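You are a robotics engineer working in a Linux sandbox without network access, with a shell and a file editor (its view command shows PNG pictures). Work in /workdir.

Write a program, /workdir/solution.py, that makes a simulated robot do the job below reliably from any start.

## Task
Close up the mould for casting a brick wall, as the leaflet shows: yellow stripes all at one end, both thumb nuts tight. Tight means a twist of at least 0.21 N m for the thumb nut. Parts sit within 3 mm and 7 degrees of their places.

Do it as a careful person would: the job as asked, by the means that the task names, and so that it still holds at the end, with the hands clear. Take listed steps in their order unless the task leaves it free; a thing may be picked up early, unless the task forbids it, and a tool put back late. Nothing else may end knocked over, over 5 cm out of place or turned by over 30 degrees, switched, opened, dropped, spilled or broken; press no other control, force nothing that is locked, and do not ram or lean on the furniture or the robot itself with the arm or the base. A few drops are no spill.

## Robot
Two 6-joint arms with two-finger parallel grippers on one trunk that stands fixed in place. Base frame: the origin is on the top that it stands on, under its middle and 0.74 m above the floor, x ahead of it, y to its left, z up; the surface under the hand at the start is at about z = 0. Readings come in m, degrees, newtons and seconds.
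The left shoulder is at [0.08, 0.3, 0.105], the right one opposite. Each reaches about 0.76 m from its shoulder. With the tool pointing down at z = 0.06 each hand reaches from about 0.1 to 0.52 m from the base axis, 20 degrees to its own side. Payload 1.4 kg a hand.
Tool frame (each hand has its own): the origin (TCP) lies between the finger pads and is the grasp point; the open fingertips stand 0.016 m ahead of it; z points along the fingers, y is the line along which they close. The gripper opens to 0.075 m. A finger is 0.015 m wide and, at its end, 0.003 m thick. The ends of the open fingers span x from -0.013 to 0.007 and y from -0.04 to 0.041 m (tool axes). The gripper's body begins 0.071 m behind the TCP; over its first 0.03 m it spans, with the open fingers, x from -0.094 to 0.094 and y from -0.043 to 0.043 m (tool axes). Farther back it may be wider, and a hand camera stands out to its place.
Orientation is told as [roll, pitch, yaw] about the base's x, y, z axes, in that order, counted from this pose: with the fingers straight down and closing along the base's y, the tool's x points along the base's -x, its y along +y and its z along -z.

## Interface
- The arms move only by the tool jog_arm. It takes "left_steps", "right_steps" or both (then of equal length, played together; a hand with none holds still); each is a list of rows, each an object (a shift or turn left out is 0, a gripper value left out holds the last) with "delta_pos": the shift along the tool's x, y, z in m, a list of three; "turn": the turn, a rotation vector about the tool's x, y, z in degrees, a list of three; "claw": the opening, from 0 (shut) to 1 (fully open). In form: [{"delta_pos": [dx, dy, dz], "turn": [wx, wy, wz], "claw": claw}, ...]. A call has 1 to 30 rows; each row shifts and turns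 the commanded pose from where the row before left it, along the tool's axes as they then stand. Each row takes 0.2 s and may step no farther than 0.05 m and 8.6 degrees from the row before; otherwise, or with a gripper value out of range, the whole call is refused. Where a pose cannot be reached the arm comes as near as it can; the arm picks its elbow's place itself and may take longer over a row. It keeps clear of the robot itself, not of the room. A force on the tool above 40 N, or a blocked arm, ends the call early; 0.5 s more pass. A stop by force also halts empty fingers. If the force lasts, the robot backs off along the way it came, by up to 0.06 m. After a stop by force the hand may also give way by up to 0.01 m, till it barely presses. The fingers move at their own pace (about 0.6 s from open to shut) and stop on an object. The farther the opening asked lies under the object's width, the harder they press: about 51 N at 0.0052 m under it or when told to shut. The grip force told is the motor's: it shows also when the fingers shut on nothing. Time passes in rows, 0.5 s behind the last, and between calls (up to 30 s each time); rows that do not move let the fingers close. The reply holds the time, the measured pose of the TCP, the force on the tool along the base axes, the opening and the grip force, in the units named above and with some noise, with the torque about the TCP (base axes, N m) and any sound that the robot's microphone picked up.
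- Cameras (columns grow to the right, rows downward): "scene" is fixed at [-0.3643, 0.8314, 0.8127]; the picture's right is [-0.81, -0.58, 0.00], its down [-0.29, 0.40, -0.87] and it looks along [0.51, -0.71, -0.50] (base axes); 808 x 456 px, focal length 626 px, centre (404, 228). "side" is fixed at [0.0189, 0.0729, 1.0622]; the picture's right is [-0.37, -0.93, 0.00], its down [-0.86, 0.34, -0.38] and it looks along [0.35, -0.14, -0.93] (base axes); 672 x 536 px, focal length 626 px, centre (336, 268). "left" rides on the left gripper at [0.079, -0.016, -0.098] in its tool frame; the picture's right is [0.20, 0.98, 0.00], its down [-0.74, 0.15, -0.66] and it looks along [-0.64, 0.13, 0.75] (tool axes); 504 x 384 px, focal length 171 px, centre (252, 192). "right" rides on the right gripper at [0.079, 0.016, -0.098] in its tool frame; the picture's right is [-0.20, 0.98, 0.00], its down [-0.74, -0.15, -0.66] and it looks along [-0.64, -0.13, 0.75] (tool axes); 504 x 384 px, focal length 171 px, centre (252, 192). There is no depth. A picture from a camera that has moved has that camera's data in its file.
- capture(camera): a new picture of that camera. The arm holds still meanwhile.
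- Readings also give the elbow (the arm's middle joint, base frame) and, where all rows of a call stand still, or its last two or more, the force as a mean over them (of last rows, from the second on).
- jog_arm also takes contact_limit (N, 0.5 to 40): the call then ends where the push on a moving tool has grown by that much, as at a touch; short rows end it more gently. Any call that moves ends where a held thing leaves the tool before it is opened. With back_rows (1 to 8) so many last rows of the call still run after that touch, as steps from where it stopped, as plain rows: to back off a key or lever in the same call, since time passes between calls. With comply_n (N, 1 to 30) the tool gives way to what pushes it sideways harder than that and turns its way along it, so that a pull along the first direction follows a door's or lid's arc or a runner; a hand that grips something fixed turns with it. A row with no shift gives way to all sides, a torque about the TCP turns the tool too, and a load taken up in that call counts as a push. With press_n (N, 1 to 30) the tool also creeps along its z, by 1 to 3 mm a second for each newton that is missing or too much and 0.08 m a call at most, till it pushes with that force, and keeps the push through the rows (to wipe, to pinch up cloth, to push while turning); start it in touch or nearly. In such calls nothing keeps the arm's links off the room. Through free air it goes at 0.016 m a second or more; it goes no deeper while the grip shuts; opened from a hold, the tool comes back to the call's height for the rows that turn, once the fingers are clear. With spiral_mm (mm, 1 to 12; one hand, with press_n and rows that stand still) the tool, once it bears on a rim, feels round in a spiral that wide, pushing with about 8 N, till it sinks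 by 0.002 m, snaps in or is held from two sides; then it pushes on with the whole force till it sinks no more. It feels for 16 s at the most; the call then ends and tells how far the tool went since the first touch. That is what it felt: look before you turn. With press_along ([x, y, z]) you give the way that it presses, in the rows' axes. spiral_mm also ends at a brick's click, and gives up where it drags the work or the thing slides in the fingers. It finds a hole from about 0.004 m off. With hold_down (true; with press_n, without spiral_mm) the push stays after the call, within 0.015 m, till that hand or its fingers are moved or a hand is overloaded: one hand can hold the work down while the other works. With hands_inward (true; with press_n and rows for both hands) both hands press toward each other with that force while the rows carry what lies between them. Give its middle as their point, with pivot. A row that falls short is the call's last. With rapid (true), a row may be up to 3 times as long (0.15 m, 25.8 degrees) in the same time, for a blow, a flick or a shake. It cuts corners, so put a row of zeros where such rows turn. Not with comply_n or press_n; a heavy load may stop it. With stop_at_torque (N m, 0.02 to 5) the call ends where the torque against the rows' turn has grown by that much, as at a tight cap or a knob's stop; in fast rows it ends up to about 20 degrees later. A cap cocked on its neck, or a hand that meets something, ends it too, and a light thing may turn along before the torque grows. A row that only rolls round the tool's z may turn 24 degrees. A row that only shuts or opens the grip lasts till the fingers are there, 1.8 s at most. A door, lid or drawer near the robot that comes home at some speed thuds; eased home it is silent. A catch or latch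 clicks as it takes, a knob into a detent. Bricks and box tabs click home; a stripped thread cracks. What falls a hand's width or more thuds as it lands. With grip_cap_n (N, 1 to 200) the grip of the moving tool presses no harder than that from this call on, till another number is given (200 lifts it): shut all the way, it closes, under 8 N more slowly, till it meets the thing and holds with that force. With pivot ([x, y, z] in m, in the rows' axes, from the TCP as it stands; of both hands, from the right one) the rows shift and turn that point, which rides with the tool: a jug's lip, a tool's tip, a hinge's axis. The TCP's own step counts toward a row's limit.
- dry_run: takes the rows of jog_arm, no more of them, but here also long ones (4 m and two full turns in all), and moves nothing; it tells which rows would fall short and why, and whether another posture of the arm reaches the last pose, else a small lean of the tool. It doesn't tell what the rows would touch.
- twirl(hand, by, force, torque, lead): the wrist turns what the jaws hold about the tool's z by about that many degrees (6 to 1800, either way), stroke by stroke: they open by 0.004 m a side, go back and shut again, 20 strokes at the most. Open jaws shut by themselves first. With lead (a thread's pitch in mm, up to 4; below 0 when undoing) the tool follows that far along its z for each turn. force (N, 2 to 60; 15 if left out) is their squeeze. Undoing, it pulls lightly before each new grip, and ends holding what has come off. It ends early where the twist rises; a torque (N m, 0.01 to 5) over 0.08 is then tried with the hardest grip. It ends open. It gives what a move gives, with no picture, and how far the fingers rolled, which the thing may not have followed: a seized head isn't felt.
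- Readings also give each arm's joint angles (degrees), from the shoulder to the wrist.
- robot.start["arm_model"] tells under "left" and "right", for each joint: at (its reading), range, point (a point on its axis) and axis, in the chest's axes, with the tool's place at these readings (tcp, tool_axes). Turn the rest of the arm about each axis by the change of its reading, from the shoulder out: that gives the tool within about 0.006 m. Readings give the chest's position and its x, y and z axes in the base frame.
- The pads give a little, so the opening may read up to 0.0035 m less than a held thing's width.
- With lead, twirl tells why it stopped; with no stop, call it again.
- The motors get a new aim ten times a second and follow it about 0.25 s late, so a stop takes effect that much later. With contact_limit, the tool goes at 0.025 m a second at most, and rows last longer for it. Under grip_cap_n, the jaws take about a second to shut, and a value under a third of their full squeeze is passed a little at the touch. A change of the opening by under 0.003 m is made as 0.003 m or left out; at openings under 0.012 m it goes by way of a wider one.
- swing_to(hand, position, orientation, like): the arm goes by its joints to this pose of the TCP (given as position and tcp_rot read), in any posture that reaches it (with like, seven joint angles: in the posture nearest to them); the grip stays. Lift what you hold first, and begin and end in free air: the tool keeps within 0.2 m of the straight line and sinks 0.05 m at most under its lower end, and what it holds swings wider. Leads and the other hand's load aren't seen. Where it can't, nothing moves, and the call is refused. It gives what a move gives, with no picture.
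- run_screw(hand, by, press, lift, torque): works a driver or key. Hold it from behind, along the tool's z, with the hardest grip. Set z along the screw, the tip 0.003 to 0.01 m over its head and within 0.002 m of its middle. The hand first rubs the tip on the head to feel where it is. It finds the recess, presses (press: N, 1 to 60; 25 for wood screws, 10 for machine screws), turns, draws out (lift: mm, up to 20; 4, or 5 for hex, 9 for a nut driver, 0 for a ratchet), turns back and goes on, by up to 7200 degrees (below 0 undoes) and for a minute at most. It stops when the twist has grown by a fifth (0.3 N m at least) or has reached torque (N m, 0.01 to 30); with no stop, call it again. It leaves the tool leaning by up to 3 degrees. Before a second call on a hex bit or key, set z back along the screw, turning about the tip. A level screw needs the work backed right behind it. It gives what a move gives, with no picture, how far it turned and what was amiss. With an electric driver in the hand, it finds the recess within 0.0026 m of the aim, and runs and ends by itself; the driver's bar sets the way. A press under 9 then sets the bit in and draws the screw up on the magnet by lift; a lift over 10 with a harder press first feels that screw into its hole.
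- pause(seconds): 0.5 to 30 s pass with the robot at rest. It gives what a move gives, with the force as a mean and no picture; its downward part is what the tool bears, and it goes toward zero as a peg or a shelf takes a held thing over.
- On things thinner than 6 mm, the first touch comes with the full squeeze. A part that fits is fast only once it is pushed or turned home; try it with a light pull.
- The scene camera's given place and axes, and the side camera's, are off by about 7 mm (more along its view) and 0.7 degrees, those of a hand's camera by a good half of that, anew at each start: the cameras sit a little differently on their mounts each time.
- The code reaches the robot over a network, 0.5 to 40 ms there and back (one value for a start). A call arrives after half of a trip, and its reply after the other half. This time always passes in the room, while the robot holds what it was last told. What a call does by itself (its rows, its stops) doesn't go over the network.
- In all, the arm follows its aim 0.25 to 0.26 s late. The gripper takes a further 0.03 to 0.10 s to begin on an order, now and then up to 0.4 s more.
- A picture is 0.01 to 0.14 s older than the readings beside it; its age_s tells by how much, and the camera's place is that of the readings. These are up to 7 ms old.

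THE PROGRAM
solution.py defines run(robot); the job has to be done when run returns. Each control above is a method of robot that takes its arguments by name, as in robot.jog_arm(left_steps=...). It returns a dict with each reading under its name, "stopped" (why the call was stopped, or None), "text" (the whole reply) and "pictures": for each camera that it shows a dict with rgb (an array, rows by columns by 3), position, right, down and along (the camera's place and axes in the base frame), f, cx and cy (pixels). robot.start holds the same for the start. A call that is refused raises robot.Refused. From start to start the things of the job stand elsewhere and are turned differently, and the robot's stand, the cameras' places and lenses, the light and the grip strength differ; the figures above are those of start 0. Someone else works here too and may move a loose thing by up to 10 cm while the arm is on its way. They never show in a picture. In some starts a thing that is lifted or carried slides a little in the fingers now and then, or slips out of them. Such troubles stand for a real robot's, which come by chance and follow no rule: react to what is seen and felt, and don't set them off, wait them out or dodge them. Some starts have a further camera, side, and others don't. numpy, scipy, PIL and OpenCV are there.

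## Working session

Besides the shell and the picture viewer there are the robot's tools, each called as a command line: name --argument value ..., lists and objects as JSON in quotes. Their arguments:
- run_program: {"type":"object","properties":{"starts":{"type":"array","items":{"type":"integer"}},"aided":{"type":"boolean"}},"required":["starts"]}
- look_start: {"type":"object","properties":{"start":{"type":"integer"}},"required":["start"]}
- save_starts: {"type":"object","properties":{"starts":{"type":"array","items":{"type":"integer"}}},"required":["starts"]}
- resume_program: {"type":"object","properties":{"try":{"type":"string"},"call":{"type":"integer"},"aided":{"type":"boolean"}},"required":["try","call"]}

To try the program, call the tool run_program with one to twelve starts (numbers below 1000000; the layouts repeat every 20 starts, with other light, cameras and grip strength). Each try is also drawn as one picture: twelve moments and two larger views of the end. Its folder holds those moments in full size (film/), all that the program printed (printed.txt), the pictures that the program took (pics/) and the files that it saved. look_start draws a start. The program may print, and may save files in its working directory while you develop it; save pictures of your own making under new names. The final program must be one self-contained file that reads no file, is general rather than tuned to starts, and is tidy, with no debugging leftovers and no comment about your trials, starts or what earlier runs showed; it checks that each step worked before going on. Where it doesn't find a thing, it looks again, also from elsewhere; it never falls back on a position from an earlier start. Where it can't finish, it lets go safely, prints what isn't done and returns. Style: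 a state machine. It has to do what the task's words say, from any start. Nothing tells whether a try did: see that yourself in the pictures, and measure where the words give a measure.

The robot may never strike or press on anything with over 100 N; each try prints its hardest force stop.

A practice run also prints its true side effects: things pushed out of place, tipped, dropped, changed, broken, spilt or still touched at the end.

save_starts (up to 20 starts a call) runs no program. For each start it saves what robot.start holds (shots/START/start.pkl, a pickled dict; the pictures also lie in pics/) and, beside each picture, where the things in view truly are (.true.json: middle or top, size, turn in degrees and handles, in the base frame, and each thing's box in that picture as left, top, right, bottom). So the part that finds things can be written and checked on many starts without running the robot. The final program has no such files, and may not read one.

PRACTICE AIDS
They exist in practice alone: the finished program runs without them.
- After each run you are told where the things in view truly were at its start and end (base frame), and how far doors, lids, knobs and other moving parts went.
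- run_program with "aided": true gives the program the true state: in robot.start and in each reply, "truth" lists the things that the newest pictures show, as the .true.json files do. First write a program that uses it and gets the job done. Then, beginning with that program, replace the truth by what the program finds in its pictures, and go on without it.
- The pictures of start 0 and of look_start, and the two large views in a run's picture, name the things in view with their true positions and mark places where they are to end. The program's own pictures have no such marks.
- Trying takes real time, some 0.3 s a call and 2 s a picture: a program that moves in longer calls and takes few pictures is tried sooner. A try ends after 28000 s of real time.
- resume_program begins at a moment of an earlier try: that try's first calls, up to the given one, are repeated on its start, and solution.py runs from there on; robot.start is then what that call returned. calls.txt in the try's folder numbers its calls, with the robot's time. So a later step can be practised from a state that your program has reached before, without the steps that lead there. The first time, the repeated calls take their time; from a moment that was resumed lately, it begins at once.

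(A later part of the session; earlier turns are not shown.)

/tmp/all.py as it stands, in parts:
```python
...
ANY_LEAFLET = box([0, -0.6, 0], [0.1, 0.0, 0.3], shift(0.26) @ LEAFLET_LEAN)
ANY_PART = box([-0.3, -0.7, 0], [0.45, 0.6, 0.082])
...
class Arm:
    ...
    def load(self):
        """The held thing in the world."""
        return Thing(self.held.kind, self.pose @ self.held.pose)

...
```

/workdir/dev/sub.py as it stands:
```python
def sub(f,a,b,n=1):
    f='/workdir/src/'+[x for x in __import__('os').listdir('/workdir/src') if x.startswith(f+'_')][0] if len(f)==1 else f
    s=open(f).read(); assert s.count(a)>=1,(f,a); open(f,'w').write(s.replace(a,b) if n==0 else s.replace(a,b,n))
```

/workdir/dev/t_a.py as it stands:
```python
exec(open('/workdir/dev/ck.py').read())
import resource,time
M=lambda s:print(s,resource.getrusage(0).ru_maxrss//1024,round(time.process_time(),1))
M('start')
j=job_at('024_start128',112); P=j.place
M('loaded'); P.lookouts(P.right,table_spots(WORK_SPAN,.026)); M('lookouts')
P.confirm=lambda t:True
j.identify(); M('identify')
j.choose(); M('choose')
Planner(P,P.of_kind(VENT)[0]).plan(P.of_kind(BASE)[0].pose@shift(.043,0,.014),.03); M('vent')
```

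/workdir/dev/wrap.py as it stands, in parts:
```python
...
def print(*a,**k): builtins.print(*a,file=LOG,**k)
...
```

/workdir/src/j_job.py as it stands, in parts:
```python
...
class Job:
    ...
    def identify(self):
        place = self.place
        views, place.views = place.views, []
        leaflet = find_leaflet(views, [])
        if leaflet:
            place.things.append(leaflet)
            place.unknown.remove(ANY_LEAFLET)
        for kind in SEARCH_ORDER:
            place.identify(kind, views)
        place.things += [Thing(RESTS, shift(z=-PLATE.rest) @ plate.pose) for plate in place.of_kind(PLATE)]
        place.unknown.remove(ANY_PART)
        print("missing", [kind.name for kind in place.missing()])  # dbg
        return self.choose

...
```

```bash
cd /workdir && python3 - <<'E'
exec(open('/workdir/dev/sub.py').read())
sub('j','place.unknown.remove(ANY_LEAFLET)','place.unknown = [ANY_PART]')
sub('j','place.unknown.remove(ANY_PART)','place.unknown = [] if leaflet else [ANY_LEAFLET]')
E
export OMP_NUM_THREADS=1 OPENBLAS_NUM_THREADS=1; python3 dev/t_a.py; cat runs/024_start124/calls.txt | sed -n 120,130p; python3 -c "
import pickle
s=pickle.load(open('shots/0/start.pkl','rb'))
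for j in s['arm_model']['left']['joints'] if 'joints' in s['arm_model']['left'] else s['arm_model']['left']: print(j)
" | cut -c1-200
```

```text
start 84 0.5
loaded 125 0.8
lookouts 137 1.2
missing []
identify 315 33.9
== lower mould half right 0.5 lean 15 
choose 315 34.2
vent 315 34.8
120 152.5 s jog_arm
121 152.9 s capture
122 153.3 s capture
123 158.0 s jog_arm
124 158.3 s capture
125 158.7 s capture
126 193.1 s jog_arm
127 197.4 s jog_arm
128 197.6 s capture
129 197.9 s capture
130 198.1 s capture
at
range
point
axis
slides
tcp
tool_axes
```

```bash
cd /workdir && ls && wc -l src/*.py && cat src/a_*.py src/b_*.py
```

```text
build.py
dev
mont.py
pics
runs
shots
solution.py
src
start0
truth.py
up.py
v
  150 src/a_geometry.py
  279 src/b_shapes.py
  229 src/c_views.py
  233 src/d_arm.py
  111 src/e_planning.py
  281 src/f_finding.py
   87 src/g_grasps.py
  183 src/h_workplace.py
  136 src/i_moves.py
  447 src/j_job.py
 2136 total
import itertools
from dataclasses import dataclass, field
from functools import cached_property, lru_cache

import cv2
import numpy as np
from numpy.linalg import inv as inverse
from scipy.sparse.csgraph import dijkstra
from scipy.spatial import cKDTree
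from scipy.spatial.transform import Rotation

MM = 0.001
DEG = np.pi / 180
UP = np.array([0.0, 0.0, 1.0])


# ---------------------------------------------------------------------------
# Rigid motions. All helpers take single poses or stacks of them.
# ---------------------------------------------------------------------------

def shift(x=0.0, y=0.0, z=0.0):
    x, y, z = np.broadcast_arrays(x, y, z)
    pose = np.tile(np.eye(4), x.shape + (1, 1))
    pose[..., :3, 3] = np.stack([x, y, z], -1)
    return pose


def turn(axis, angle):
    """A turn about the x (0), y (1) or z (2) axis."""
    angle = np.asarray(angle, float)
    i, j = (axis + 1) % 3, (axis + 2) % 3
    pose = np.tile(np.eye(4), angle.shape + (1, 1))
    pose[..., i, i] = pose[..., j, j] = np.cos(angle)
    pose[..., j, i] = np.sin(angle)
    pose[..., i, j] = -np.sin(angle)
    return pose


def flat(x, y, yaw=0.0, z=0.0):
    return shift(x, y, z) @ turn(2, yaw)


def motion(step):
    """The pose given by a shift and a rotation vector."""
    step = np.asarray(step, float)
    pose = shift(step[..., 0], step[..., 1], step[..., 2])
    pose[..., :3, :3] = Rotation.from_rotvec(step[..., 3:]).as_matrix()
    return pose


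def step_of(pose):
    return np.concatenate([pose[..., :3, 3], Rotation.from_matrix(pose[..., :3, :3]).as_rotvec()], -1)


def carry(pose, points):
    return np.asarray(points) @ np.swapaxes(pose[..., :3, :3], -1, -2) + pose[..., None, :3, 3]


def between(start, end, shares):
    return start @ motion(np.multiply.outer(shares, step_of(inverse(start) @ end)))


def yaw_of(pose):
    return np.arctan2(pose[..., 1, 0], pose[..., 0, 0])


def tilt_of(pose):
    return np.arccos(np.clip(pose[..., 2, 2], -1, 1))


def wrap(angle, period=2 * np.pi):
    return (angle + period / 2) % period - period / 2


def norm(vectors):
    return np.linalg.norm(vectors, axis=-1)


def unit(vectors):
    return vectors / np.maximum(norm(vectors), 1e-12)[..., None]


def in_batches(function, items, size=150):
    """The function's rows for all the items, worked out a few at a time to spare memory."""
    return np.concatenate([function(batch) for batch in np.array_split(items, len(items) // size + 1)])


def spaced(start, end, gap):
    start, end = np.asarray(start, float), np.asarray(end, float)
    return np.linspace(start, end, int(np.ceil(np.linalg.norm(end - start) / gap)) + 1)


# ---------------------------------------------------------------------------
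# Arm kinematics. Joint angles are signed as on the right arm.
# ---------------------------------------------------------------------------

POINT_DOWN = np.diag([-1.0, 1.0, -1.0, 1.0])
SHOULDER = {"left": np.array([0.06, 0.3, 0.105]), "right": np.array([0.06, -0.3, 0.105])}
SHOULDER_OUT, UPPER_ARM, FOREARM, WRIST = 0.02, 0.264, 0.2522, 0.074
ELBOW_ZERO = -13.76 * DEG
WRIST_IN_TOOL = np.array([-0.044, 0.0, -0.1663])
JOINT_RANGE = np.array([[-148, 148], [-88, 118], [2, 175], [-88, 88], [2, 178], [-118, 118]]) * DEG
FULL_OPENING = 0.075
FINGERTIP = 0.016


def link_frames(side, joints):
    """The frames after each of the six joints, and last the tool's."""
    q = np.moveaxis(np.asarray(joints), -1, 0)
    turret = shift(*SHOULDER[side]) @ turn(2, q[0])
    upper = turret @ shift(SHOULDER_OUT) @ turn(1, q[1])
    fore = upper @ shift(z=UPPER_ARM) @ turn(1, q[2] + ELBOW_ZERO)
    wrist = fore @ shift(z=FOREARM) @ turn(1, q[3] - ELBOW_ZERO)
    swivel = wrist @ shift(z=WRIST) @ turn(0, q[4] - np.pi / 2)
    roll = swivel @ turn(2, q[5])
    return turret, upper, fore, wrist, swivel, roll, roll @ shift(*-WRIST_IN_TOOL)


def tool_pose(side, joints):
    return link_frames(side, joints)[-1]


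def joints_for(side, pose):
    """The joint angles for a tool pose; NaN where the arm is too short."""
    wrist = pose[..., :3, 3] + pose[..., :3, :3] @ WRIST_IN_TOOL - SHOULDER[side]
    heading = np.arctan2(wrist[..., 1], wrist[..., 0])
    local = turn(2, -heading) @ pose
    swivel = -np.arcsin(np.clip(local[..., 1, 2], -1, 1))
    pitch = np.arctan2(local[..., 0, 2], local[..., 2, 2]) % (2 * np.pi)
    roll = yaw_of(turn(0, -swivel) @ turn(1, -pitch) @ local)
    out = norm(wrist[..., :2]) - SHOULDER_OUT - WRIST * np.sin(pitch)
    up = wrist[..., 2] - WRIST * np.cos(pitch)
    cosine = (out ** 2 + up ** 2 - UPPER_ARM ** 2 - FOREARM ** 2) / (2 * UPPER_ARM * FOREARM)
    bend = np.arccos(np.where(np.abs(cosine) <= 1, cosine, np.nan))
    lift = np.arctan2(out, up) - np.arctan2(FOREARM * np.sin(bend), UPPER_ARM + FOREARM * cosine)
    elbow = bend - ELBOW_ZERO
    return np.stack([heading, lift, elbow, pitch - lift - elbow, swivel + np.pi / 2, roll], -1)


def joint_room(joints):
    """How far the nearest joint is from its stop or from a stretched elbow."""
    room = np.minimum(joints - JOINT_RANGE[:, 0], JOINT_RANGE[:, 1] - joints).min(-1)
    room = np.minimum(room, joints[..., 2] + ELBOW_ZERO - 10 * DEG)
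    return np.nan_to_num(room, nan=-1.0)


def read_pose(reply, side):
    pose = shift(*reply[side + "_position"])
    pose[:3, :3] = Rotation.from_euler("xyz", reply[side + "_tcp_rot"], degrees=True).as_matrix()
    return pose @ POINT_DOWN
from a_geometry import *


# ---------------------------------------------------------------------------
# Shapes of the parts. Sizes are given in mm from the middle of a part's foot;
# the yellow stripe lies at the -x end.
# ---------------------------------------------------------------------------

def oblong(length, width, z, x=0, y=0):
    corners = np.array([[1, 1, 0], [-1, 1, 0], [-1, -1, 0], [1, -1, 0]]) * [length / 2, width / 2, 0]
    return (corners + [x, y, z]) * MM


def circle(diameter, z, x=0, y=0, sides=24):
    angle = np.arange(sides) * 2 * np.pi / sides
    return (np.stack([np.cos(angle), np.sin(angle), 0 * angle], -1) * diameter / 2 + [x, y, z]) * MM


class Solid:
    """A convex solid between two level outlines."""

    def __init__(self, low, high, rims=(True, True)):
        self.low, self.high, self.rims = low, high, rims
        self.corners = np.vstack([low, high])
        self.round = len(low) > 4
        self.sides = unit(np.cross(np.roll(low, -1, 0) - low, high - low))
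        self.normals = np.vstack([self.sides, -UP, UP])
        self.offsets = (self.normals * np.vstack([low, low[0], high[0]])).sum(1)
        self.middle = (self.corners.max(0) + self.corners.min(0)) / 2
        self.half = (self.corners.max(0) - self.corners.min(0)) / 2

    def edges(self):
        """Each edge's ends, the normals beside it, and whether it shows only as an outline."""
        for i, side in enumerate(self.sides):
            yield self.low[i], self.high[i], side, self.sides[i - 1], self.round
            for ring, cap, sharp in zip((self.low, self.high), (-UP, UP), self.rims):
                if sharp:
                    yield ring[i], ring[(i + 1) % len(ring)], side, cap, False

    def hides(self, eye, points, margin=0.0):
        """Whether the solid, grown by the margin, stands between the eye and each point."""
        start = self.normals @ eye - self.offsets - margin
        rate = (points - eye) @ self.normals.T
        crossing = -start / np.where(np.abs(rate) < 1e-12, 1e-12, rate)
        enter = np.where(rate < 0, crossing, 0).max(-1)
        leave = np.where(rate >= 0, crossing, 1).min(-1)
        return enter < np.minimum(leave, 1)


def block(length, width, bottom, top, x=0, y=0, **more):
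    return Solid(oblong(length, width, bottom, x, y), oblong(length, width, top, x, y), **more)


def drum(lower, upper, bottom, top, x=0, y=0, **more):
    return Solid(circle(lower, bottom, x, y), circle(upper, top, x, y), **more)


@dataclass(eq=False)
class Kind:
    """One kind of part.

    lines are holes and marks in upward faces, period is the turn after which
    it looks the same (0 if round), and grip is the fingertips' height on it.
    """
    name: str
    colour: str
    count: int
    solids: list
    lines: list = field(default_factory=list)
    period: float = 2 * np.pi
    grip: float = 0.0
    stripe: float = 0.0
    rest: float = 0.0
    screens: list = None
    topples: bool = False
    soft: bool = False

    def __post_init__(self):
        self.screens = self.screens or self.solids
        self.corners = np.vstack([solid.corners for solid in self.solids])
        self.size = np.ptp(self.corners, axis=0)
        self.middle = UP * self.size[2] / 2
        self.radius = norm(self.corners - self.middle).max()
        edges = [edge for solid in self.solids for edge in solid.edges()]
        edges += [(a, b, UP, UP, False) for line in self.lines for a, b in zip(line, np.roll(line, -1, 0))]
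        rows = []
        for a, b, one, other, outline_only in edges:
            stops = spaced(a, b, 3 * MM if self.radius > 0.05 else 1.5 * MM)
            rows += [np.r_[point, unit(b - a), one, other, outline_only] for point in (stops[1:] + stops[:-1]) / 2]
        self.edges = np.array(rows)


def core(name, colour, count, outline, period):
    body = Solid(outline(0, 0), outline(0, 22), rims=(True, False))
    return Kind(name, colour, count, [body, Solid(outline(0, 22), outline(4, 25))],
                period=period, grip=12 * MM, topples=True)


STUDS = (-96, 96)
WINDOWS, DOORWAY, VENT_HOLE = ((-36, 4), (20, 4)), (-8, -3), (43, 6)
GATE, AIR_HOLES = (-58, 0), ((60, -14), (60, 14))


def core_holes(z):
    return [oblong(17.2, 17.2, z, *WINDOWS[0]), oblong(17.2, 17.2, z, *WINDOWS[1]),
            oblong(17.2, 29.2, z, *DOORWAY), circle(14.2, z, *VENT_HOLE)]


BASE = Kind("base", "steel", 1, [block(236, 84, 0, 12)] + [drum(8, 8, 12, 80, x, rims=(False, False)) for x in STUDS],
            [oblong(8, 80, 12, -112)], stripe=-112 * MM)
LOWER = Kind("lower mould half", "pink", 1, [block(150, 56, 0, 18)], [oblong(132, 42, 18)] + core_holes(12),
             grip=5 * MM, stripe=-70 * MM, soft=True,
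             screens=[block(150, 56, 0, 12)] + [block(150, 7, 12, 18, 0, y) for y in (-24.5, 24.5)]
             + [block(9, 56, 12, 18, x) for x in (-70.5, 70.5)])
UPPER = Kind("upper mould half", "blue", 1, [block(150, 56, 0, 16)],
             core_holes(16) + [circle(5.6, 16, *at) for at in (GATE, *AIR_HOLES)],
             grip=4 * MM, stripe=-70.5 * MM, soft=True)
PLATE = Kind("clamp plate", "wood", 1, [block(224, 54, 0, 10)],
             [circle(9.2, 10, x) for x in STUDS] + [circle(10.4, 10, *GATE)] + [circle(8.6, 10, *at) for at in AIR_HOLES],
             grip=2 * MM, stripe=-108 * MM, rest=10 * MM)
WINDOW = core("window core", "white", 2, lambda less, z: oblong(16 - less, 16 - less, z), np.pi / 2)
DOOR = core("door core", "green", 1, lambda less, z: oblong(16 - less, 28 - less, z), np.pi)
VENT = core("vent core", "orange", 1, lambda less, z: circle(13 - less, z), 0)
COLLAR = Kind("collar", "black", 2, [drum(22, 22, 0, 10)], [circle(9.2, 10)], period=0, grip=2 * MM, topples=True)
NUT = Kind("thumb nut", "brass", 2, [drum(29.5, 29.5, 4, 15), drum(16, 16, 0, 4, rims=(True, False))],
           [circle(8.2, 15)], period=0, grip=2.5 * MM, topples=True)
RISER = Kind("air riser", "mint", 2, [drum(12, 12, 9.5, 38), drum(7.4, 7.4, 0, 9.5, rims=(True, False))],
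             [circle(6.6, 38)], period=0, grip=21 * MM, topples=True)
CUP = Kind("pouring cup", "red", 1, [drum(28, 28, 23, 36, rims=(False, True)), drum(14, 28, 9.5, 23, rims=(False, False)),
                                     drum(9, 9, 0, 9.5, rims=(True, False))], [circle(25, 36)],
           period=0, grip=22 * MM, topples=True)
RACK = Kind("rack", "wood", 1, [block(139, 32, 0, 14)], period=np.pi)
RESTS = Kind("plate rests", "wood", 1, [block(14, 76, 0, 10, x) for x in (-80, 80)] + [block(146, 8, 0, 4)])
LEAFLET = Kind("leaflet", "paper", 1, [Solid(oblong(2, 420, 0), oblong(2, 420, 262, 145))])
KINDS = (BASE, LOWER, UPPER, PLATE, WINDOW, DOOR, VENT, COLLAR, NUT, RISER, CUP)


@dataclass(eq=False)
class Thing:
    kind: Kind
    pose: np.ndarray

    @property
    def middle(self):
        return self.pose[:3, :3] @ self.kind.middle + self.pose[:3, 3]


@dataclass(eq=False)
class Hold(Thing):
    """A thing in the tool's frame: as last seen, as it was gripped, and how the fingers squash it."""
    gripped: np.ndarray
    squash: np.ndarray
    width: float


# ---------------------------------------------------------------------------
# Shapes of the robot and of the room, for keeping clear of them.
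# ---------------------------------------------------------------------------

# Slices through a finger: z, back edge, front edge and thickness in the tool's frame.
FINGER = np.array([[16, -5, 6, 3], [0, -15, 7, 8], [-20, -29, 9, 13], [-40, -46, 11, 20],
                   [-58, -94, 12, 26], [-71, -94, 12, 26]]) * MM


def beads(start, end, radius, gap=1.0):
    """Balls along a line, as rows of x, y, z and radius."""
    centres = spaced(start, end, radius * gap)
    return np.c_[centres, np.full(len(centres), radius)]


def finger_beads():
    rows, z = [], FINGERTIP - 1.5 * MM
    while z > FINGER[-1, 0]:
        back, front, thickness = (np.interp(-z, -FINGER[:, 0], FINGER[:, k]) for k in (1, 2, 3))
        radius = thickness / 2
        rows.append(beads([back + radius * 0.8, radius, z], [front - radius * 0.8, radius, z], radius, 1.8))
        z -= max(radius * 1.3, 3 * MM)
    return np.vstack(rows)


FINGER_BEADS = finger_beads()
HAND_BEADS = np.vstack([beads([-0.078, y, -0.088], [-0.006, y, -0.088], 0.019) for y in (-0.03, 0, 0.03)]
                       + [beads([-0.044, 0, -0.11], [-0.044, 0, -0.17], 0.035),
                          beads([0, 0, -0.125], [0.07, 0, -0.125], 0.016)])
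LINK_BEADS = {1: beads([0, 0, 0.14], [0, 0, UPPER_ARM - 0.05], 0.04),
              2: np.vstack([[0, 0, 0, 0.055], beads([0, 0, 0.05], [0, 0, FOREARM], 0.038)]),
              3: np.vstack([beads([0, 0, 0], [0, 0, WRIST], 0.038), beads([-0.068, 0, WRIST], [0, 0, WRIST], 0.042)])}


def hand_beads(side, opening):
    fingers = FINGER_BEADS + [0, opening / 2, 0, 0]
    camera = [0.088, 0.016 if side == "right" else -0.016, -0.107, 0.022]
    return np.vstack([fingers, fingers * [1, -1, 1, 1], HAND_BEADS, camera])


def part_beads(kind):
    rows = []
    for solid in kind.solids:
        radius = solid.half.min()
        room = np.maximum(solid.half - radius * (1 if solid.round else 0.8), 0)
        axes = [spaced(-reach, reach, radius * 1.2) for reach in room]
        centres = np.stack(np.meshgrid(*axes), -1).reshape(-1, 3)
        if solid.round:
            centres[:, :2] = unit(centres[:, :2]) * np.minimum(norm(centres[:, :2]), room[0])[:, None]
        rows.append(np.c_[centres + solid.middle, np.full(len(centres), radius)])
    return np.vstack(rows)


def moved_beads(pose, balls):
    centres = carry(pose, balls[:, :3])
    return np.concatenate([centres, np.broadcast_to(balls[:, 3:], centres.shape[:-1] + (1,))], -1)


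def hand_screens(opening):
    """What the hand hides from its own camera, as solids in the tool's frame."""
    solids = [block(110, 112, -200, -69, -42)]
    for sign in (-1, 1):
        slices = [oblong(front - back, thickness, z, (front + back) / 2, sign * (opening / MM + thickness) / 2)
                  for z, back, front, thickness in FINGER[:5] / MM + [0, 0, 0, 1]]
        slices.append(slices[-1] - UP * 0.013)
        solids += [Solid(low, high) for high, low in zip(slices, slices[1:])]
    return solids


@dataclass(eq=False)
class Obstacle:
    """A box whose upright edges are rounded; half is its half size without the rounding."""
    pose: np.ndarray
    half: np.ndarray
    rounding: float = 0.0

    def distance(self, points):
        outside = np.abs((points - self.pose[:3, 3]) @ self.pose[:3, :3]) - self.half
        across = norm(np.maximum(outside[..., :2], 0)) - self.rounding
        return np.hypot(np.maximum(across, 0), np.maximum(outside[..., 2], 0))


def box(low, high, pose=np.eye(4)):
    low, high = np.array(low), np.array(high)
    return Obstacle(pose @ shift(*(low + high) / 2), (high - low) / 2)


def column(x, y, bottom, top, radius, pose=np.eye(4)):
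    return Obstacle(pose @ shift(x, y, (bottom + top) / 2), UP * (top - bottom) / 2, radius)


def obstacles_of(thing):
    if thing.kind is LEAFLET:
        return [box([-0.003, -0.213, 0], [0.03, 0.213, 0.303], thing.pose @ LEAFLET_LEAN)]
    return [Obstacle(thing.pose @ shift(*solid.middle), solid.half * (UP if solid.round else 1),
                     solid.half[0] * solid.round) for solid in thing.kind.solids]


STAND_BEADS = np.vstack([beads([0, 0, 0], [0, 0, 0.6], 0.045)]
                        + [beads([x, y, 0], [x, y, 0.2], 0.055) for x, y, _ in SHOULDER.values()]
                        + [beads([x, y - 0.07, -0.02], [x, y + 0.07, -0.02], 0.042, 0.5) for x, y, _ in SHOULDER.values()])


def robot_stand(stand):
    obstacles = [column(0, 0, 0, 0.05, 0.052, stand), column(0, 0, 0, 0.8, 0.036, stand)]
    for x, y, _ in SHOULDER.values():
        obstacles += [box([x - 0.036, y - 0.1, 0], [x + 0.036, y + 0.1, 0.01], stand),
                      column(x, y, 0, 0.14, 0.058, stand)]
    return obstacles


# The world's origin is the near left crossing of the grid on the brown work mat.
GRID = 0.05
GRID_SPAN = np.array([[0, -12], [6, 0]]) * GRID
ANY_SPAN = np.array([[-9, -9], [9, 9]])
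MAT_SPAN = np.array([[-0.015, -0.625], [0.315, 0.015]])
WORK_SPAN = np.array([[-0.28, -0.65], [0.40, 0.08]])
LEAFLET_PLACE, LEAFLET_LEAN = shift(0.3, -0.3), turn(1, 29 * DEG)
ROOM = [box([-1, -0.9, -1], [1, -0.665, 1]),
        box([0.1, 0.065, 0], [0.3, 0.6, 0.055]),
        box([0, 0.07, 0], [0.11, 0.6, 0.085]),
        box([0, 0.07, 0], [0.03, 0.7, 0.3], shift(0.31) @ LEAFLET_LEAN)]
ANY_LEAFLET = box([0, -0.6, 0], [0.1, 0.0, 0.3], shift(0.26) @ LEAFLET_LEAN)
ANY_PART = box([-0.3, -0.7, 0], [0.45, 0.6, 0.082])
```

```bash
cd /workdir && cat src/c_*.py src/d_*.py
```

```text
from b_shapes import *


# ---------------------------------------------------------------------------
# Pictures, and where they were taken from, as told by the grid on the mat.
# ---------------------------------------------------------------------------

def camera_pose(picture):
    left, _, right = np.linalg.svd(np.array([picture["right"], picture["down"], picture["along"]]).T)
    pose = shift(*picture["position"])
    pose[:3, :3] = left @ right
    return pose


def sample(image, pixels):
    """The image's values at the given pixels, interpolated."""
    places = np.asarray(pixels, np.float32).reshape(-1, 2)
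    padded = np.resize(places, (len(places) // 1024 + 1, 1024, 2))
    values = cv2.remap(image, padded, None, cv2.INTER_LINEAR, borderMode=cv2.BORDER_CONSTANT)
    return values.reshape(-1, *image.shape[2:])[:len(places)].reshape(pixels.shape[:-1] + image.shape[2:])


def soft_weight(error, scale):
    return 1 / (1 + (error / scale) ** 2) ** 2


class View:
    """A picture with its camera's pose in the world."""

    def __init__(self, picture, pose):
        self.rgb = np.uint8(np.round(picture["rgb"]))
        self.focal = picture["f"]
        self.centre = np.array([picture["cx"], picture["cy"]]) - 0.5
        self.pose = pose
        self.free = np.zeros(self.rgb.shape[:2], np.uint8)
        self.free[3:-3, 3:-3] = 1
        self.robot = np.zeros_like(self.free)
        self.hand = None
        self.mat_colour = None

    @property
    @lru_cache(2)
    def logs(self):
        return np.log(cv2.GaussianBlur(self.rgb.astype(np.float32), (0, 0), 0.8) + 10)

    @cached_property
    def lines(self):
        return thin_lines(self)

    @property
    @lru_cache(7)
    def gradient(self):
        """The change of each colour along the picture's two axes."""
        smooth = cv2.GaussianBlur(self.rgb.astype(np.float32), (0, 0), 0.6)
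        return [cv2.Scharr(smooth, -1, dx, 1 - dx, scale=1 / 32) for dx in (1, 0)]

    @property
    @lru_cache(7)
    def grain(self):
        """Edge directions as doubled angles, of a length that tells how clear the edge is."""
        gx, gy = self.gradient
        doubled = np.dstack([(gx * gx - gy * gy).sum(-1), 2 * (gx * gy).sum(-1)])
        return cv2.GaussianBlur(doubled / (norm(doubled)[..., None] + 20), (0, 0), 0.7)

    @cached_property
    def tints(self):
        """Redness, blueness, lightness and lightness over the surroundings, in thousandths and against the mat's."""
        red, green, blue = np.moveaxis(self.logs - self.mat_colour, -1, 0)
        light = (red + green + blue) / 3
        around = cv2.medianBlur(np.uint8(np.clip(light * 80 + 160, 0, 255)), 51) / 80 - 2
        return np.int16(np.dstack([red - green, blue - green, light, light - around]) * 1000)

    @property
    def eye(self):
        return self.pose[:3, 3]

    def project(self, points):
        """The pixels of world points; those behind the camera fall far outside the picture."""
        local = (points - self.eye) @ self.pose[:3, :3]
        pixels = self.centre + self.focal * local[..., :2] / np.maximum(local[..., 2:], 0.005)
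        return np.where(local[..., 2:] > 0.005, pixels, -1e4), local[..., 2]

    def rays(self, pixels):
        """The directions of pixels in the camera's frame."""
        return np.c_[(pixels - self.centre) / self.focal, np.ones(len(pixels))]

    def shows(self, pixels):
        return sample(self.free, pixels) == 1

    def outline(self, points):
        """The convex outline of points in the picture, in sixteenths of a pixel."""
        pixels, depth = self.project(points)
        return cv2.convexHull(np.int32(pixels[depth > 0.005] * 16)) if (depth > 0.005).sum() > 2 else None

    def paint(self, mask, points, value=0, margin=2):
        outline = self.outline(points)
        if outline is not None:
            cv2.fillConvexPoly(mask, outline, value, shift=4)
            cv2.polylines(mask, [outline], True, value, 2 * margin, shift=4)

    def add_hand(self, mount, opening, margin):
        """Mark the pixels that the camera's own hand covers with a 2."""
        self.hand = inverse(mount), hand_screens(opening)
        mask = np.ones_like(self.free)
        for screen in self.hand[1]:
            self.paint(mask, carry(self.pose @ self.hand[0], screen.corners), 2, margin)
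        self.free *= mask

    def add_robot(self, balls):
        """Mark the pixels that balls on the robot's body cover."""
        directions = unit(np.array(list(itertools.product((-1, 0, 1), repeat=3)), float))
        for ball in balls[self.project(balls[:, :3])[1] > balls[:, 3] + 0.01]:
            self.paint(self.robot, ball[:3] + directions * ball[3], 1)

    def slopes(self, points, normals):
        """How far each point's pixel moves along its normal as the point moves in the world."""
        local = (points - self.eye) @ self.pose[:3, :3]
        slope = np.c_[normals, -(normals * local[:, :2]).sum(1) / local[:, 2]] * (self.focal / local[:, 2:])
        return slope @ self.pose[:3, :3].T


def thin_lines(view):
    """Points on thin light lines over a plain brownish ground, with the lines' directions."""
    grey = np.log(cv2.GaussianBlur(view.rgb.astype(np.float32) @ np.float32([0.35, 0.45, 0.2]) + 8, (0, 0), 0.9))
    same, first, second = np.float32([[0, 1, 0], [-0.5, 0, 0.5], [1, -2, 1]])
    xx, yy, xy = (cv2.sepFilter2D(grey, -1, *kernels) for kernels in ((second, same), (same, second), (first, first)))
    bend = np.hypot((xx - yy) / 2, xy) - (xx + yy) / 2
    doubled = cv2.GaussianBlur(np.dstack([yy - xx, -2 * xy]) * np.clip(bend, 0, 0.03)[..., None], (0, 0), 2.5)
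    crest = (bend > 0.005) & (bend < 0.12) & (view.free == 1)
    angle = np.arctan2(doubled[crest][:, 1], doubled[crest][:, 0]) / 2
    points, normals = np.argwhere(crest)[:, ::-1], np.c_[np.cos(angle), np.sin(angle)]
    tangents = normals @ [[0, 1], [-1, 0]]

    strip = np.arange(-3, 4)[:, None, None] * normals + np.arange(-4.5, 5, 1.5)[:, None, None, None] * tangents
    profiles = sample(grey, points + strip)
    before, here, after = profiles.mean(0)[2:5]
    bend = 2 * here - before - after
    to_crest = (after - before) / 2 / np.maximum(bend, 1e-6)
    rise = profiles[:, 3] - np.maximum(profiles[:, 0], profiles[:, 6])
    keep = (bend > 0.006) & (np.abs(to_crest[:, None] * normals).max(1) < 0.55)
    keep &= np.minimum(rise[:3].mean(0), rise[4:].mean(0)) > np.maximum(0.01, 0.5 * rise.mean(0))
    points, normals = (points + to_crest[:, None] * normals)[keep], normals[keep]

    one, other = (sample(cv2.blur(view.logs, (3, 3)), points + side * normals) for side in (-3.5, 3.5))
    tint = (one + other)[:, ::2] / 2 - (one + other)[:, 1:2] / 2
    plain = (np.abs(one - other).max(1) < 0.13) & (one.mean(1) > 3.9) & (tint[:, 0] > 0) & (tint @ [1, -1] < 0.85)
    plain &= cKDTree(points).query_ball_point(points, 6, return_length=True) >= 6
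    if plain.any():
        commonest = cKDTree(tint[plain]).query_ball_point(tint, 0.03, return_length=True).argmax()
        ground = one[commonest] if view.mat_colour is None else view.mat_colour
        shade = np.clip(ground[1] - one[:, 1], 0, 0.4)
        plain &= norm(tint - ground[::2] + ground[1]) < 0.09 + 0.35 * shade
    return points[plain], tangents[keep][plain]


def square_up(view):
    """Correct a rough camera pose from the directions, the spacing and the phase of the grid lines."""
    points, tangents = view.lines
    rays = view.rays(points)
    downward = unit(rays) @ view.pose[2, :3] < -0.35
    rays, planes = rays[downward], unit(np.cross(rays, np.c_[tangents, 0 * points[:, 0]]))[downward]
    rotation, index = view.pose[:3, :3], np.arange(len(rays))
    for scale in (0.12, 0.08, 0.05, 0.04, 0.03, 0.02, 0.02, 0.02):
        normals = planes @ rotation.T
        along = np.abs(normals[:, :2]).argmin(1)
        error, slope = normals[index, along], np.cross(normals, np.eye(3)[along])
        weighted = slope.T * soft_weight(error, scale)
        step = np.linalg.solve(weighted @ slope + 0.5 * np.eye(3), -weighted @ error)
        rotation = Rotation.from_rotvec(step).as_matrix() @ rotation
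    rays = rays @ rotation.T
    heights = view.eye[2] + np.arange(-0.03, 0.03, 0.0005)
    waves = []
    for axis in (0, 1):
        ray = rays[(np.abs(error) < 0.05) & (along != axis)]
        places = view.eye[axis] - np.outer(heights, ray[:, axis] / ray[:, 2])
        waves.append(np.exp(2j * np.pi * places / GRID).sum(1))
    best = (np.abs(waves).sum(0) * soft_weight(heights - view.eye[2], 0.08)).argmax()
    view.pose = shift(*view.eye[:2] - np.angle(waves)[:, best] * GRID / (2 * np.pi), heights[best])
    view.pose[:3, :3] = rotation


def fit_to_grid(view, doubt, span, scales):
    """Refine the camera's pose, which is known to within doubt. True if the grid alone fixes it."""
    points, tangents = view.lines
    rays, index = view.rays(points), np.arange(len(points))
    normals = np.c_[-tangents[:, 1], tangents[:, 0]]
    total = np.zeros(6)
    for scale in scales:
        down = rays @ view.pose[:3, :3].T
        down[:, 2] = np.minimum(down[:, 2], -1e-3)
        spots = view.eye - down * (view.eye[2] / down[:, 2:])
        heading = tangents @ view.pose[:3, :2].T
        heading = np.abs(unit(heading - down * (heading[:, 2:] / down[:, 2:])))
        across = heading[:, :2].argmin(1)
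        usable = (down[:, 2] < -0.1) & (heading[index, across] < 0.25)
        usable &= ((spots[:, :2] > span[0] - 0.01) & (spots[:, :2] < span[1] + 0.01)).all(1)
        spots[index, across] = np.round(spots[index, across] / GRID) * GRID
        error = ((view.project(spots)[0] - points) * normals).sum(1)
        slope = view.slopes(spots, normals)
        slope = -np.c_[slope, np.cross(spots - view.eye, slope)]
        weighted = slope.T * usable * soft_weight(error, scale) / 0.6 ** 2
        knowledge = weighted @ slope
        step = np.linalg.solve(knowledge + np.diag(doubt ** -2), -weighted @ error - total / doubt ** 2)
        total += step
        view.pose = shift(*view.eye) @ motion(step) @ shift(*-view.eye) @ view.pose
    close = usable & (np.abs(error) < 0.6)
    if close.sum() > 100:
        view.mat_colour = np.median(sample(view.logs, (points + 3 * normals)[close]), 0)
    spread = np.sqrt(np.diag(np.linalg.inv(knowledge + np.eye(6))))
    return close.sum() > max(250, 0.8 * usable.sum()) and spread[:3].max() < 1.3 * MM


def mat_offset(views):
    """By how many whole squares the views must move for the mat's border to be where it belongs."""
    (x0, y0), (x1, y1) = MAT_SPAN
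    corners = np.array([[x0, y0, 0], [x1, y0, 0], [x1, y1, 0], [x0, y1, 0]])
    border, outward = [], []
    for a, b in zip(corners, np.roll(corners, -1, 0)):
        border.append(spaced(a, b, 0.005))
        outward.append(np.tile(np.cross(unit(b - a), UP) * 0.008, (len(border[-1]), 1)))
    offsets = np.array(list(itertools.product(range(-5, 6), range(-10, 11), [0]))) * GRID
    border, outward = np.vstack(border) - offsets[:, None], np.vstack(outward)
    steps = []
    for view in views:
        inner, outer = view.project(border - outward)[0], view.project(border + outward)[0]
        step = sample(view.logs, outer) - sample(view.logs, inner)
        step = np.clip(step.mean(-1), -0.2, 0.3) * (np.ptp(step, axis=-1) < 0.25)
        steps.append(step * (view.shows(inner) & view.shows(outer) & (norm(outer - inner) > 3)))
    return offsets[np.sum(steps, (0, 2)).argmax()]
from c_views import *


# ---------------------------------------------------------------------------
# One arm: moving it, and learning from its pictures where it truly is.
# ---------------------------------------------------------------------------

class Trouble(Exception):
    """A step went wrong; the state machine decides what to try next."""


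class Dropped(Trouble):
    """The load has left the fingers."""


# What is learnt about an arm, and how large each error is likely to be.
FOOT, FOOT_TILT, ZEROS, SAG, CAMERA = slice(0, 3), slice(3, 5), slice(5, 11), slice(11, 15), slice(15, 21)
ERROR_SIZES = np.r_[0.03, 0.03, 0.004, np.array([0.4, 1.2, 1, 0.7, 0.7, 2.5, 2, 2.5, 0.05, 0.05, 0.2, 0.2]) * DEG,
                    0.004, 0.003, 0.005, [0.4 * DEG] * 3]
USUAL_SAG = np.array([0.04, 0.0, 0.4, 1.15]) * DEG
USUAL_GRAIN = 1.0
CAMERA_DOUBT = np.r_[[0.7 * MM] * 3, [0.2 * DEG] * 3]


def gravity_torques(side, joints):
    """What the arm's own weight puts on its second to fifth joint."""
    frames = link_frames(side, joints)
    at = [frame[..., :3, 3] for frame in frames]
    ahead = frames[-1][..., :3, 2]
    weights = [(12.8, (at[1] + at[2]) / 2), (9.8, (at[2] + at[3]) / 2), (4.4, at[4]),
               (3.9, at[4] + 0.02 * ahead), (5.9, at[4] + 0.09 * ahead)]
    return np.stack([sum(weight * (np.cross(UP, centre - at[joint]) * frames[joint][..., :3, axis]).sum(-1)
                         for weight, centre in weights[joint - 1:])
                     for joint, axis in ((1, 1), (2, 1), (3, 1), (4, 0))], -1)


def eased(count):
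    """Shares of a way, for rows that start and end gently."""
    ramp = np.minimum(np.minimum(np.arange(1, count + 1), np.arange(count, 0, -1)) - 0.4, 2.0)
    return np.cumsum(ramp) / ramp.sum()


class Arm:
    def __init__(self, robot, side):
        self.robot, self.side, self.reply = robot, side, robot.start
        self.aim = self.reading
        self.claw = min(self.width / FULL_OPENING, 1.0)
        self.lens = robot.start["pictures"][side]
        self.told_mount = inverse(self.reading) @ camera_pose(self.lens)
        self.stand = np.eye(4)
        self.errors = np.zeros(len(ERROR_SIZES))
        self.sightings = []
        self.calibrated = False
        self.mat_colour = None
        self.shots = 0
        self.correction = np.eye(4)
        self.held = None

    @property
    def reading(self):
        return read_pose(self.reply, self.side)

    @property
    def width(self):
        return self.reply[self.side + "_grip_width"]

    @property
    def force(self):
        return np.array(self.reply.get(self.side + "_mean force", self.reply[self.side + "_force"]))

    @property
    def torque(self):
        return np.array(self.reply[self.side + "_wrist_torque"])

    @property
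    def joints(self):
        return self.true_joints(joints_for(self.side, self.reading), self.errors)

    @property
    def pose(self):
        return self.correction @ self.frames(self.joints)[-1]

    @property
    def load(self):
        """The held thing in the world."""
        return Thing(self.held.kind, self.pose @ self.held.pose)

    @property
    def mount(self):
        return self.told_mount @ motion(self.errors[CAMERA])

    @property
    def shoulder(self):
        return carry(self.root(self.errors), [SHOULDER[self.side]])[0]

    def root(self, errors):
        foot = SHOULDER[self.side] * [1, 1, 0]
        return self.stand @ shift(*foot) @ motion(np.r_[errors[FOOT], errors[FOOT_TILT], 0]) @ shift(*-foot)

    def true_joints(self, joints, errors):
        joints = joints + errors[ZEROS]
        joints[..., 1:5] += (USUAL_SAG + errors[SAG]) * gravity_torques(self.side, joints)
        return joints

    def told_joints(self, joints):
        return 2 * joints - self.true_joints(joints - self.errors[ZEROS], self.errors) - self.errors[ZEROS]

    def frames(self, joints):
        root = self.root(self.errors)
        return [root @ frame for frame in link_frames(self.side, joints)]

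    def joints_at(self, pose):
        return joints_for(self.side, inverse(self.root(self.errors)) @ pose)

    def room(self, joints):
        return joint_room(joints - self.errors[ZEROS])

    def told_pose(self, pose):
        joints = self.joints_at(inverse(self.correction) @ pose)
        if self.room(joints).min() < -1 * DEG:
            raise Trouble(f"the {self.side} arm cannot reach that far")
        return tool_pose(self.side, self.told_joints(joints))

    def beads(self, joints, opening, load=None):
        """Balls that fill the arm, and the load (a thing in the tool's frame) if there is one."""
        frames, hand = self.frames(joints), hand_beads(self.side, opening)
        if load:
            hand = np.vstack([hand, moved_beads(load.pose, part_beads(load.kind))])
        return np.concatenate([moved_beads(frames[-1], hand)]
                              + [moved_beads(frames[link], balls) for link, balls in LINK_BEADS.items()], -2)

    def play(self, poses, opening=None, pressing=False, **options):
        """Send told poses as rows. Unless pressing, the next rows start from where the tool came to rest."""
        if opening is not None:
            self.claw = float(np.clip(opening / FULL_OPENING, 0, 1))
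        for first in range(0, len(poses), 30):
            chain = np.array([self.aim, *poses[first:first + 30]])
            rows = [{"delta_pos": step[:3].tolist(), "turn": (step[3:] / DEG).tolist(), "claw": self.claw}
                    for step in step_of(inverse(chain[:-1]) @ chain[1:])]
            self.reply = self.robot.jog_arm(**{self.side + "_steps": rows}, **options)
            self.aim = chain[-1] if pressing and not self.reply["stopped"] else self.reading
            if self.held and self.width < self.held.width - 4 * MM:
                raise Dropped(f"the {self.held.kind.name} slipped out of the {self.side} hand")
            if self.reply["stopped"]:
                break
        return self.reply["stopped"]

    def follow(self, way):
        """Move through true joint angles, slowing down at each."""
        self.correction = np.eye(4)
        calls = [[]]
        for start, end in zip(way, way[1:]):
            told = self.told_joints(np.linspace(start, end, 200))
            poses = tool_pose(self.side, told)
            steps = step_of(inverse(poses[:-1]) @ poses[1:])
            rows = np.r_[0, np.cumsum(np.maximum(norm(steps[:, :3]) / 0.035, norm(steps[:, 3:]) / (7.5 * DEG)))]
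            legs = int(rows[-1] // 27) + 1
            for leg in range(legs):
                marks = (leg + eased(int(np.ceil(rows[-1] / legs)) + 2)) * rows[-1] / legs
                if len(calls[-1]) + len(marks) > 30:
                    calls.append([])
                calls[-1] += list(tool_pose(self.side, np.stack([np.interp(marks, rows, angle) for angle in told.T], -1)))
        for poses in calls:
            if self.play(poses, pressing=poses is not calls[-1]):
                raise Trouble(f"the {self.side} arm was stopped on its way: {self.reply['stopped']}")

    def slide(self, pose, stride=0.012, **options):
        """Move in a straight line to a true pose."""
        end = self.told_pose(pose)
        step = step_of(inverse(self.aim) @ end)
        count = int(max(norm(step[:3]) / stride, norm(step[3:]) / (5 * DEG))) + 2
        return self.play(between(self.aim, end, eased(count)), **options)

    def set_fingers(self, opening, **options):
        return self.play([self.aim] * 3, opening, **options)

    def photograph(self):
        """A picture; from a grainy camera the mean of several."""
        shots = [self.robot.capture(camera=self.side)["pictures"][self.side] for _ in range(self.shots or 2)]
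        frames = np.float32([shot["rgb"] for shot in shots])
        if not self.shots:
            grain = cv2.GaussianBlur((frames[0] - frames[1] * frames[0].mean() / frames[1].mean()).mean(-1), (0, 0), 1).std()
            self.shots = int(np.clip(np.round((grain / USUAL_GRAIN) ** 2), 1, 4))
            print("grain", self.side, grain, self.shots)  # dbg
        return dict(shots[-1], rgb=frames.mean(0))

    def look(self):
        picture = self.photograph()
        told = joints_for(self.side, camera_pose(picture) @ inverse(self.told_mount))
        view = View(picture, self.camera_at(told, self.errors))
        view.add_hand(self.mount, self.width, 2 if self.calibrated else 8)
        view.arm, view.told, view.mat_colour = self, told, self.mat_colour
        self.place(view)
        if self.calibrated:
            self.correction = view.pose @ inverse(self.camera_at(told, self.errors))
        return view

    def place(self, view):
        """Work out where the picture was taken, and remember it where the grid leaves no doubt."""
        view.pose = self.camera_at(view.told, self.errors)
        if len(view.lines[0]) < 40:
            return
        if self.calibrated:
            fixed = fit_to_grid(view, CAMERA_DOUBT, GRID_SPAN, (2, 1.5, 1, 0.7, 0.5, 0.4))
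        else:
            square_up(view)
            fixed = fit_to_grid(view, 40 * CAMERA_DOUBT, ANY_SPAN, (3, 2, 1, 0.7, 0.5, 0.4, 0.4))
        if fixed and not self.held and len(self.sightings) < 40:
            self.sightings.append((view.told, view.pose))

    def camera_at(self, told, errors):
        tool = tool_pose(self.side, self.true_joints(told, errors))
        return self.root(errors) @ tool @ self.told_mount @ motion(errors[CAMERA])

    def calibrate(self):
        """Fit the arm's errors to the camera poses that the grid gave; return each pose's misfit."""
        told, seen = map(np.array, zip(*self.sightings))

        def misfit(errors):
            model = self.camera_at(told, errors)
            gap = (model - seen)[:, :3, 3]
            gap[:, :2] = wrap(gap[:, :2], GRID)
            return np.c_[gap, step_of(model @ inverse(seen))[:, 3:]] / CAMERA_DOUBT

        for scale in (100, 30, 10, 5, 3, 3):
            error = misfit(self.errors)
            slope = np.stack([(misfit(self.errors + probe) - error).ravel() * 1e4
                              for probe in np.diag(ERROR_SIZES) * 1e-4], -1)
            weighted = slope.T * np.repeat(1 / (1 + np.mean(error ** 2, 1) / scale ** 2) ** 2, 6)
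            step = np.linalg.solve(weighted @ slope + np.eye(len(self.errors)),
                                   -weighted @ error.ravel() - self.errors / ERROR_SIZES)
            self.errors = self.errors + step * ERROR_SIZES
        return np.sqrt(np.mean(misfit(self.errors) ** 2, 1))
```

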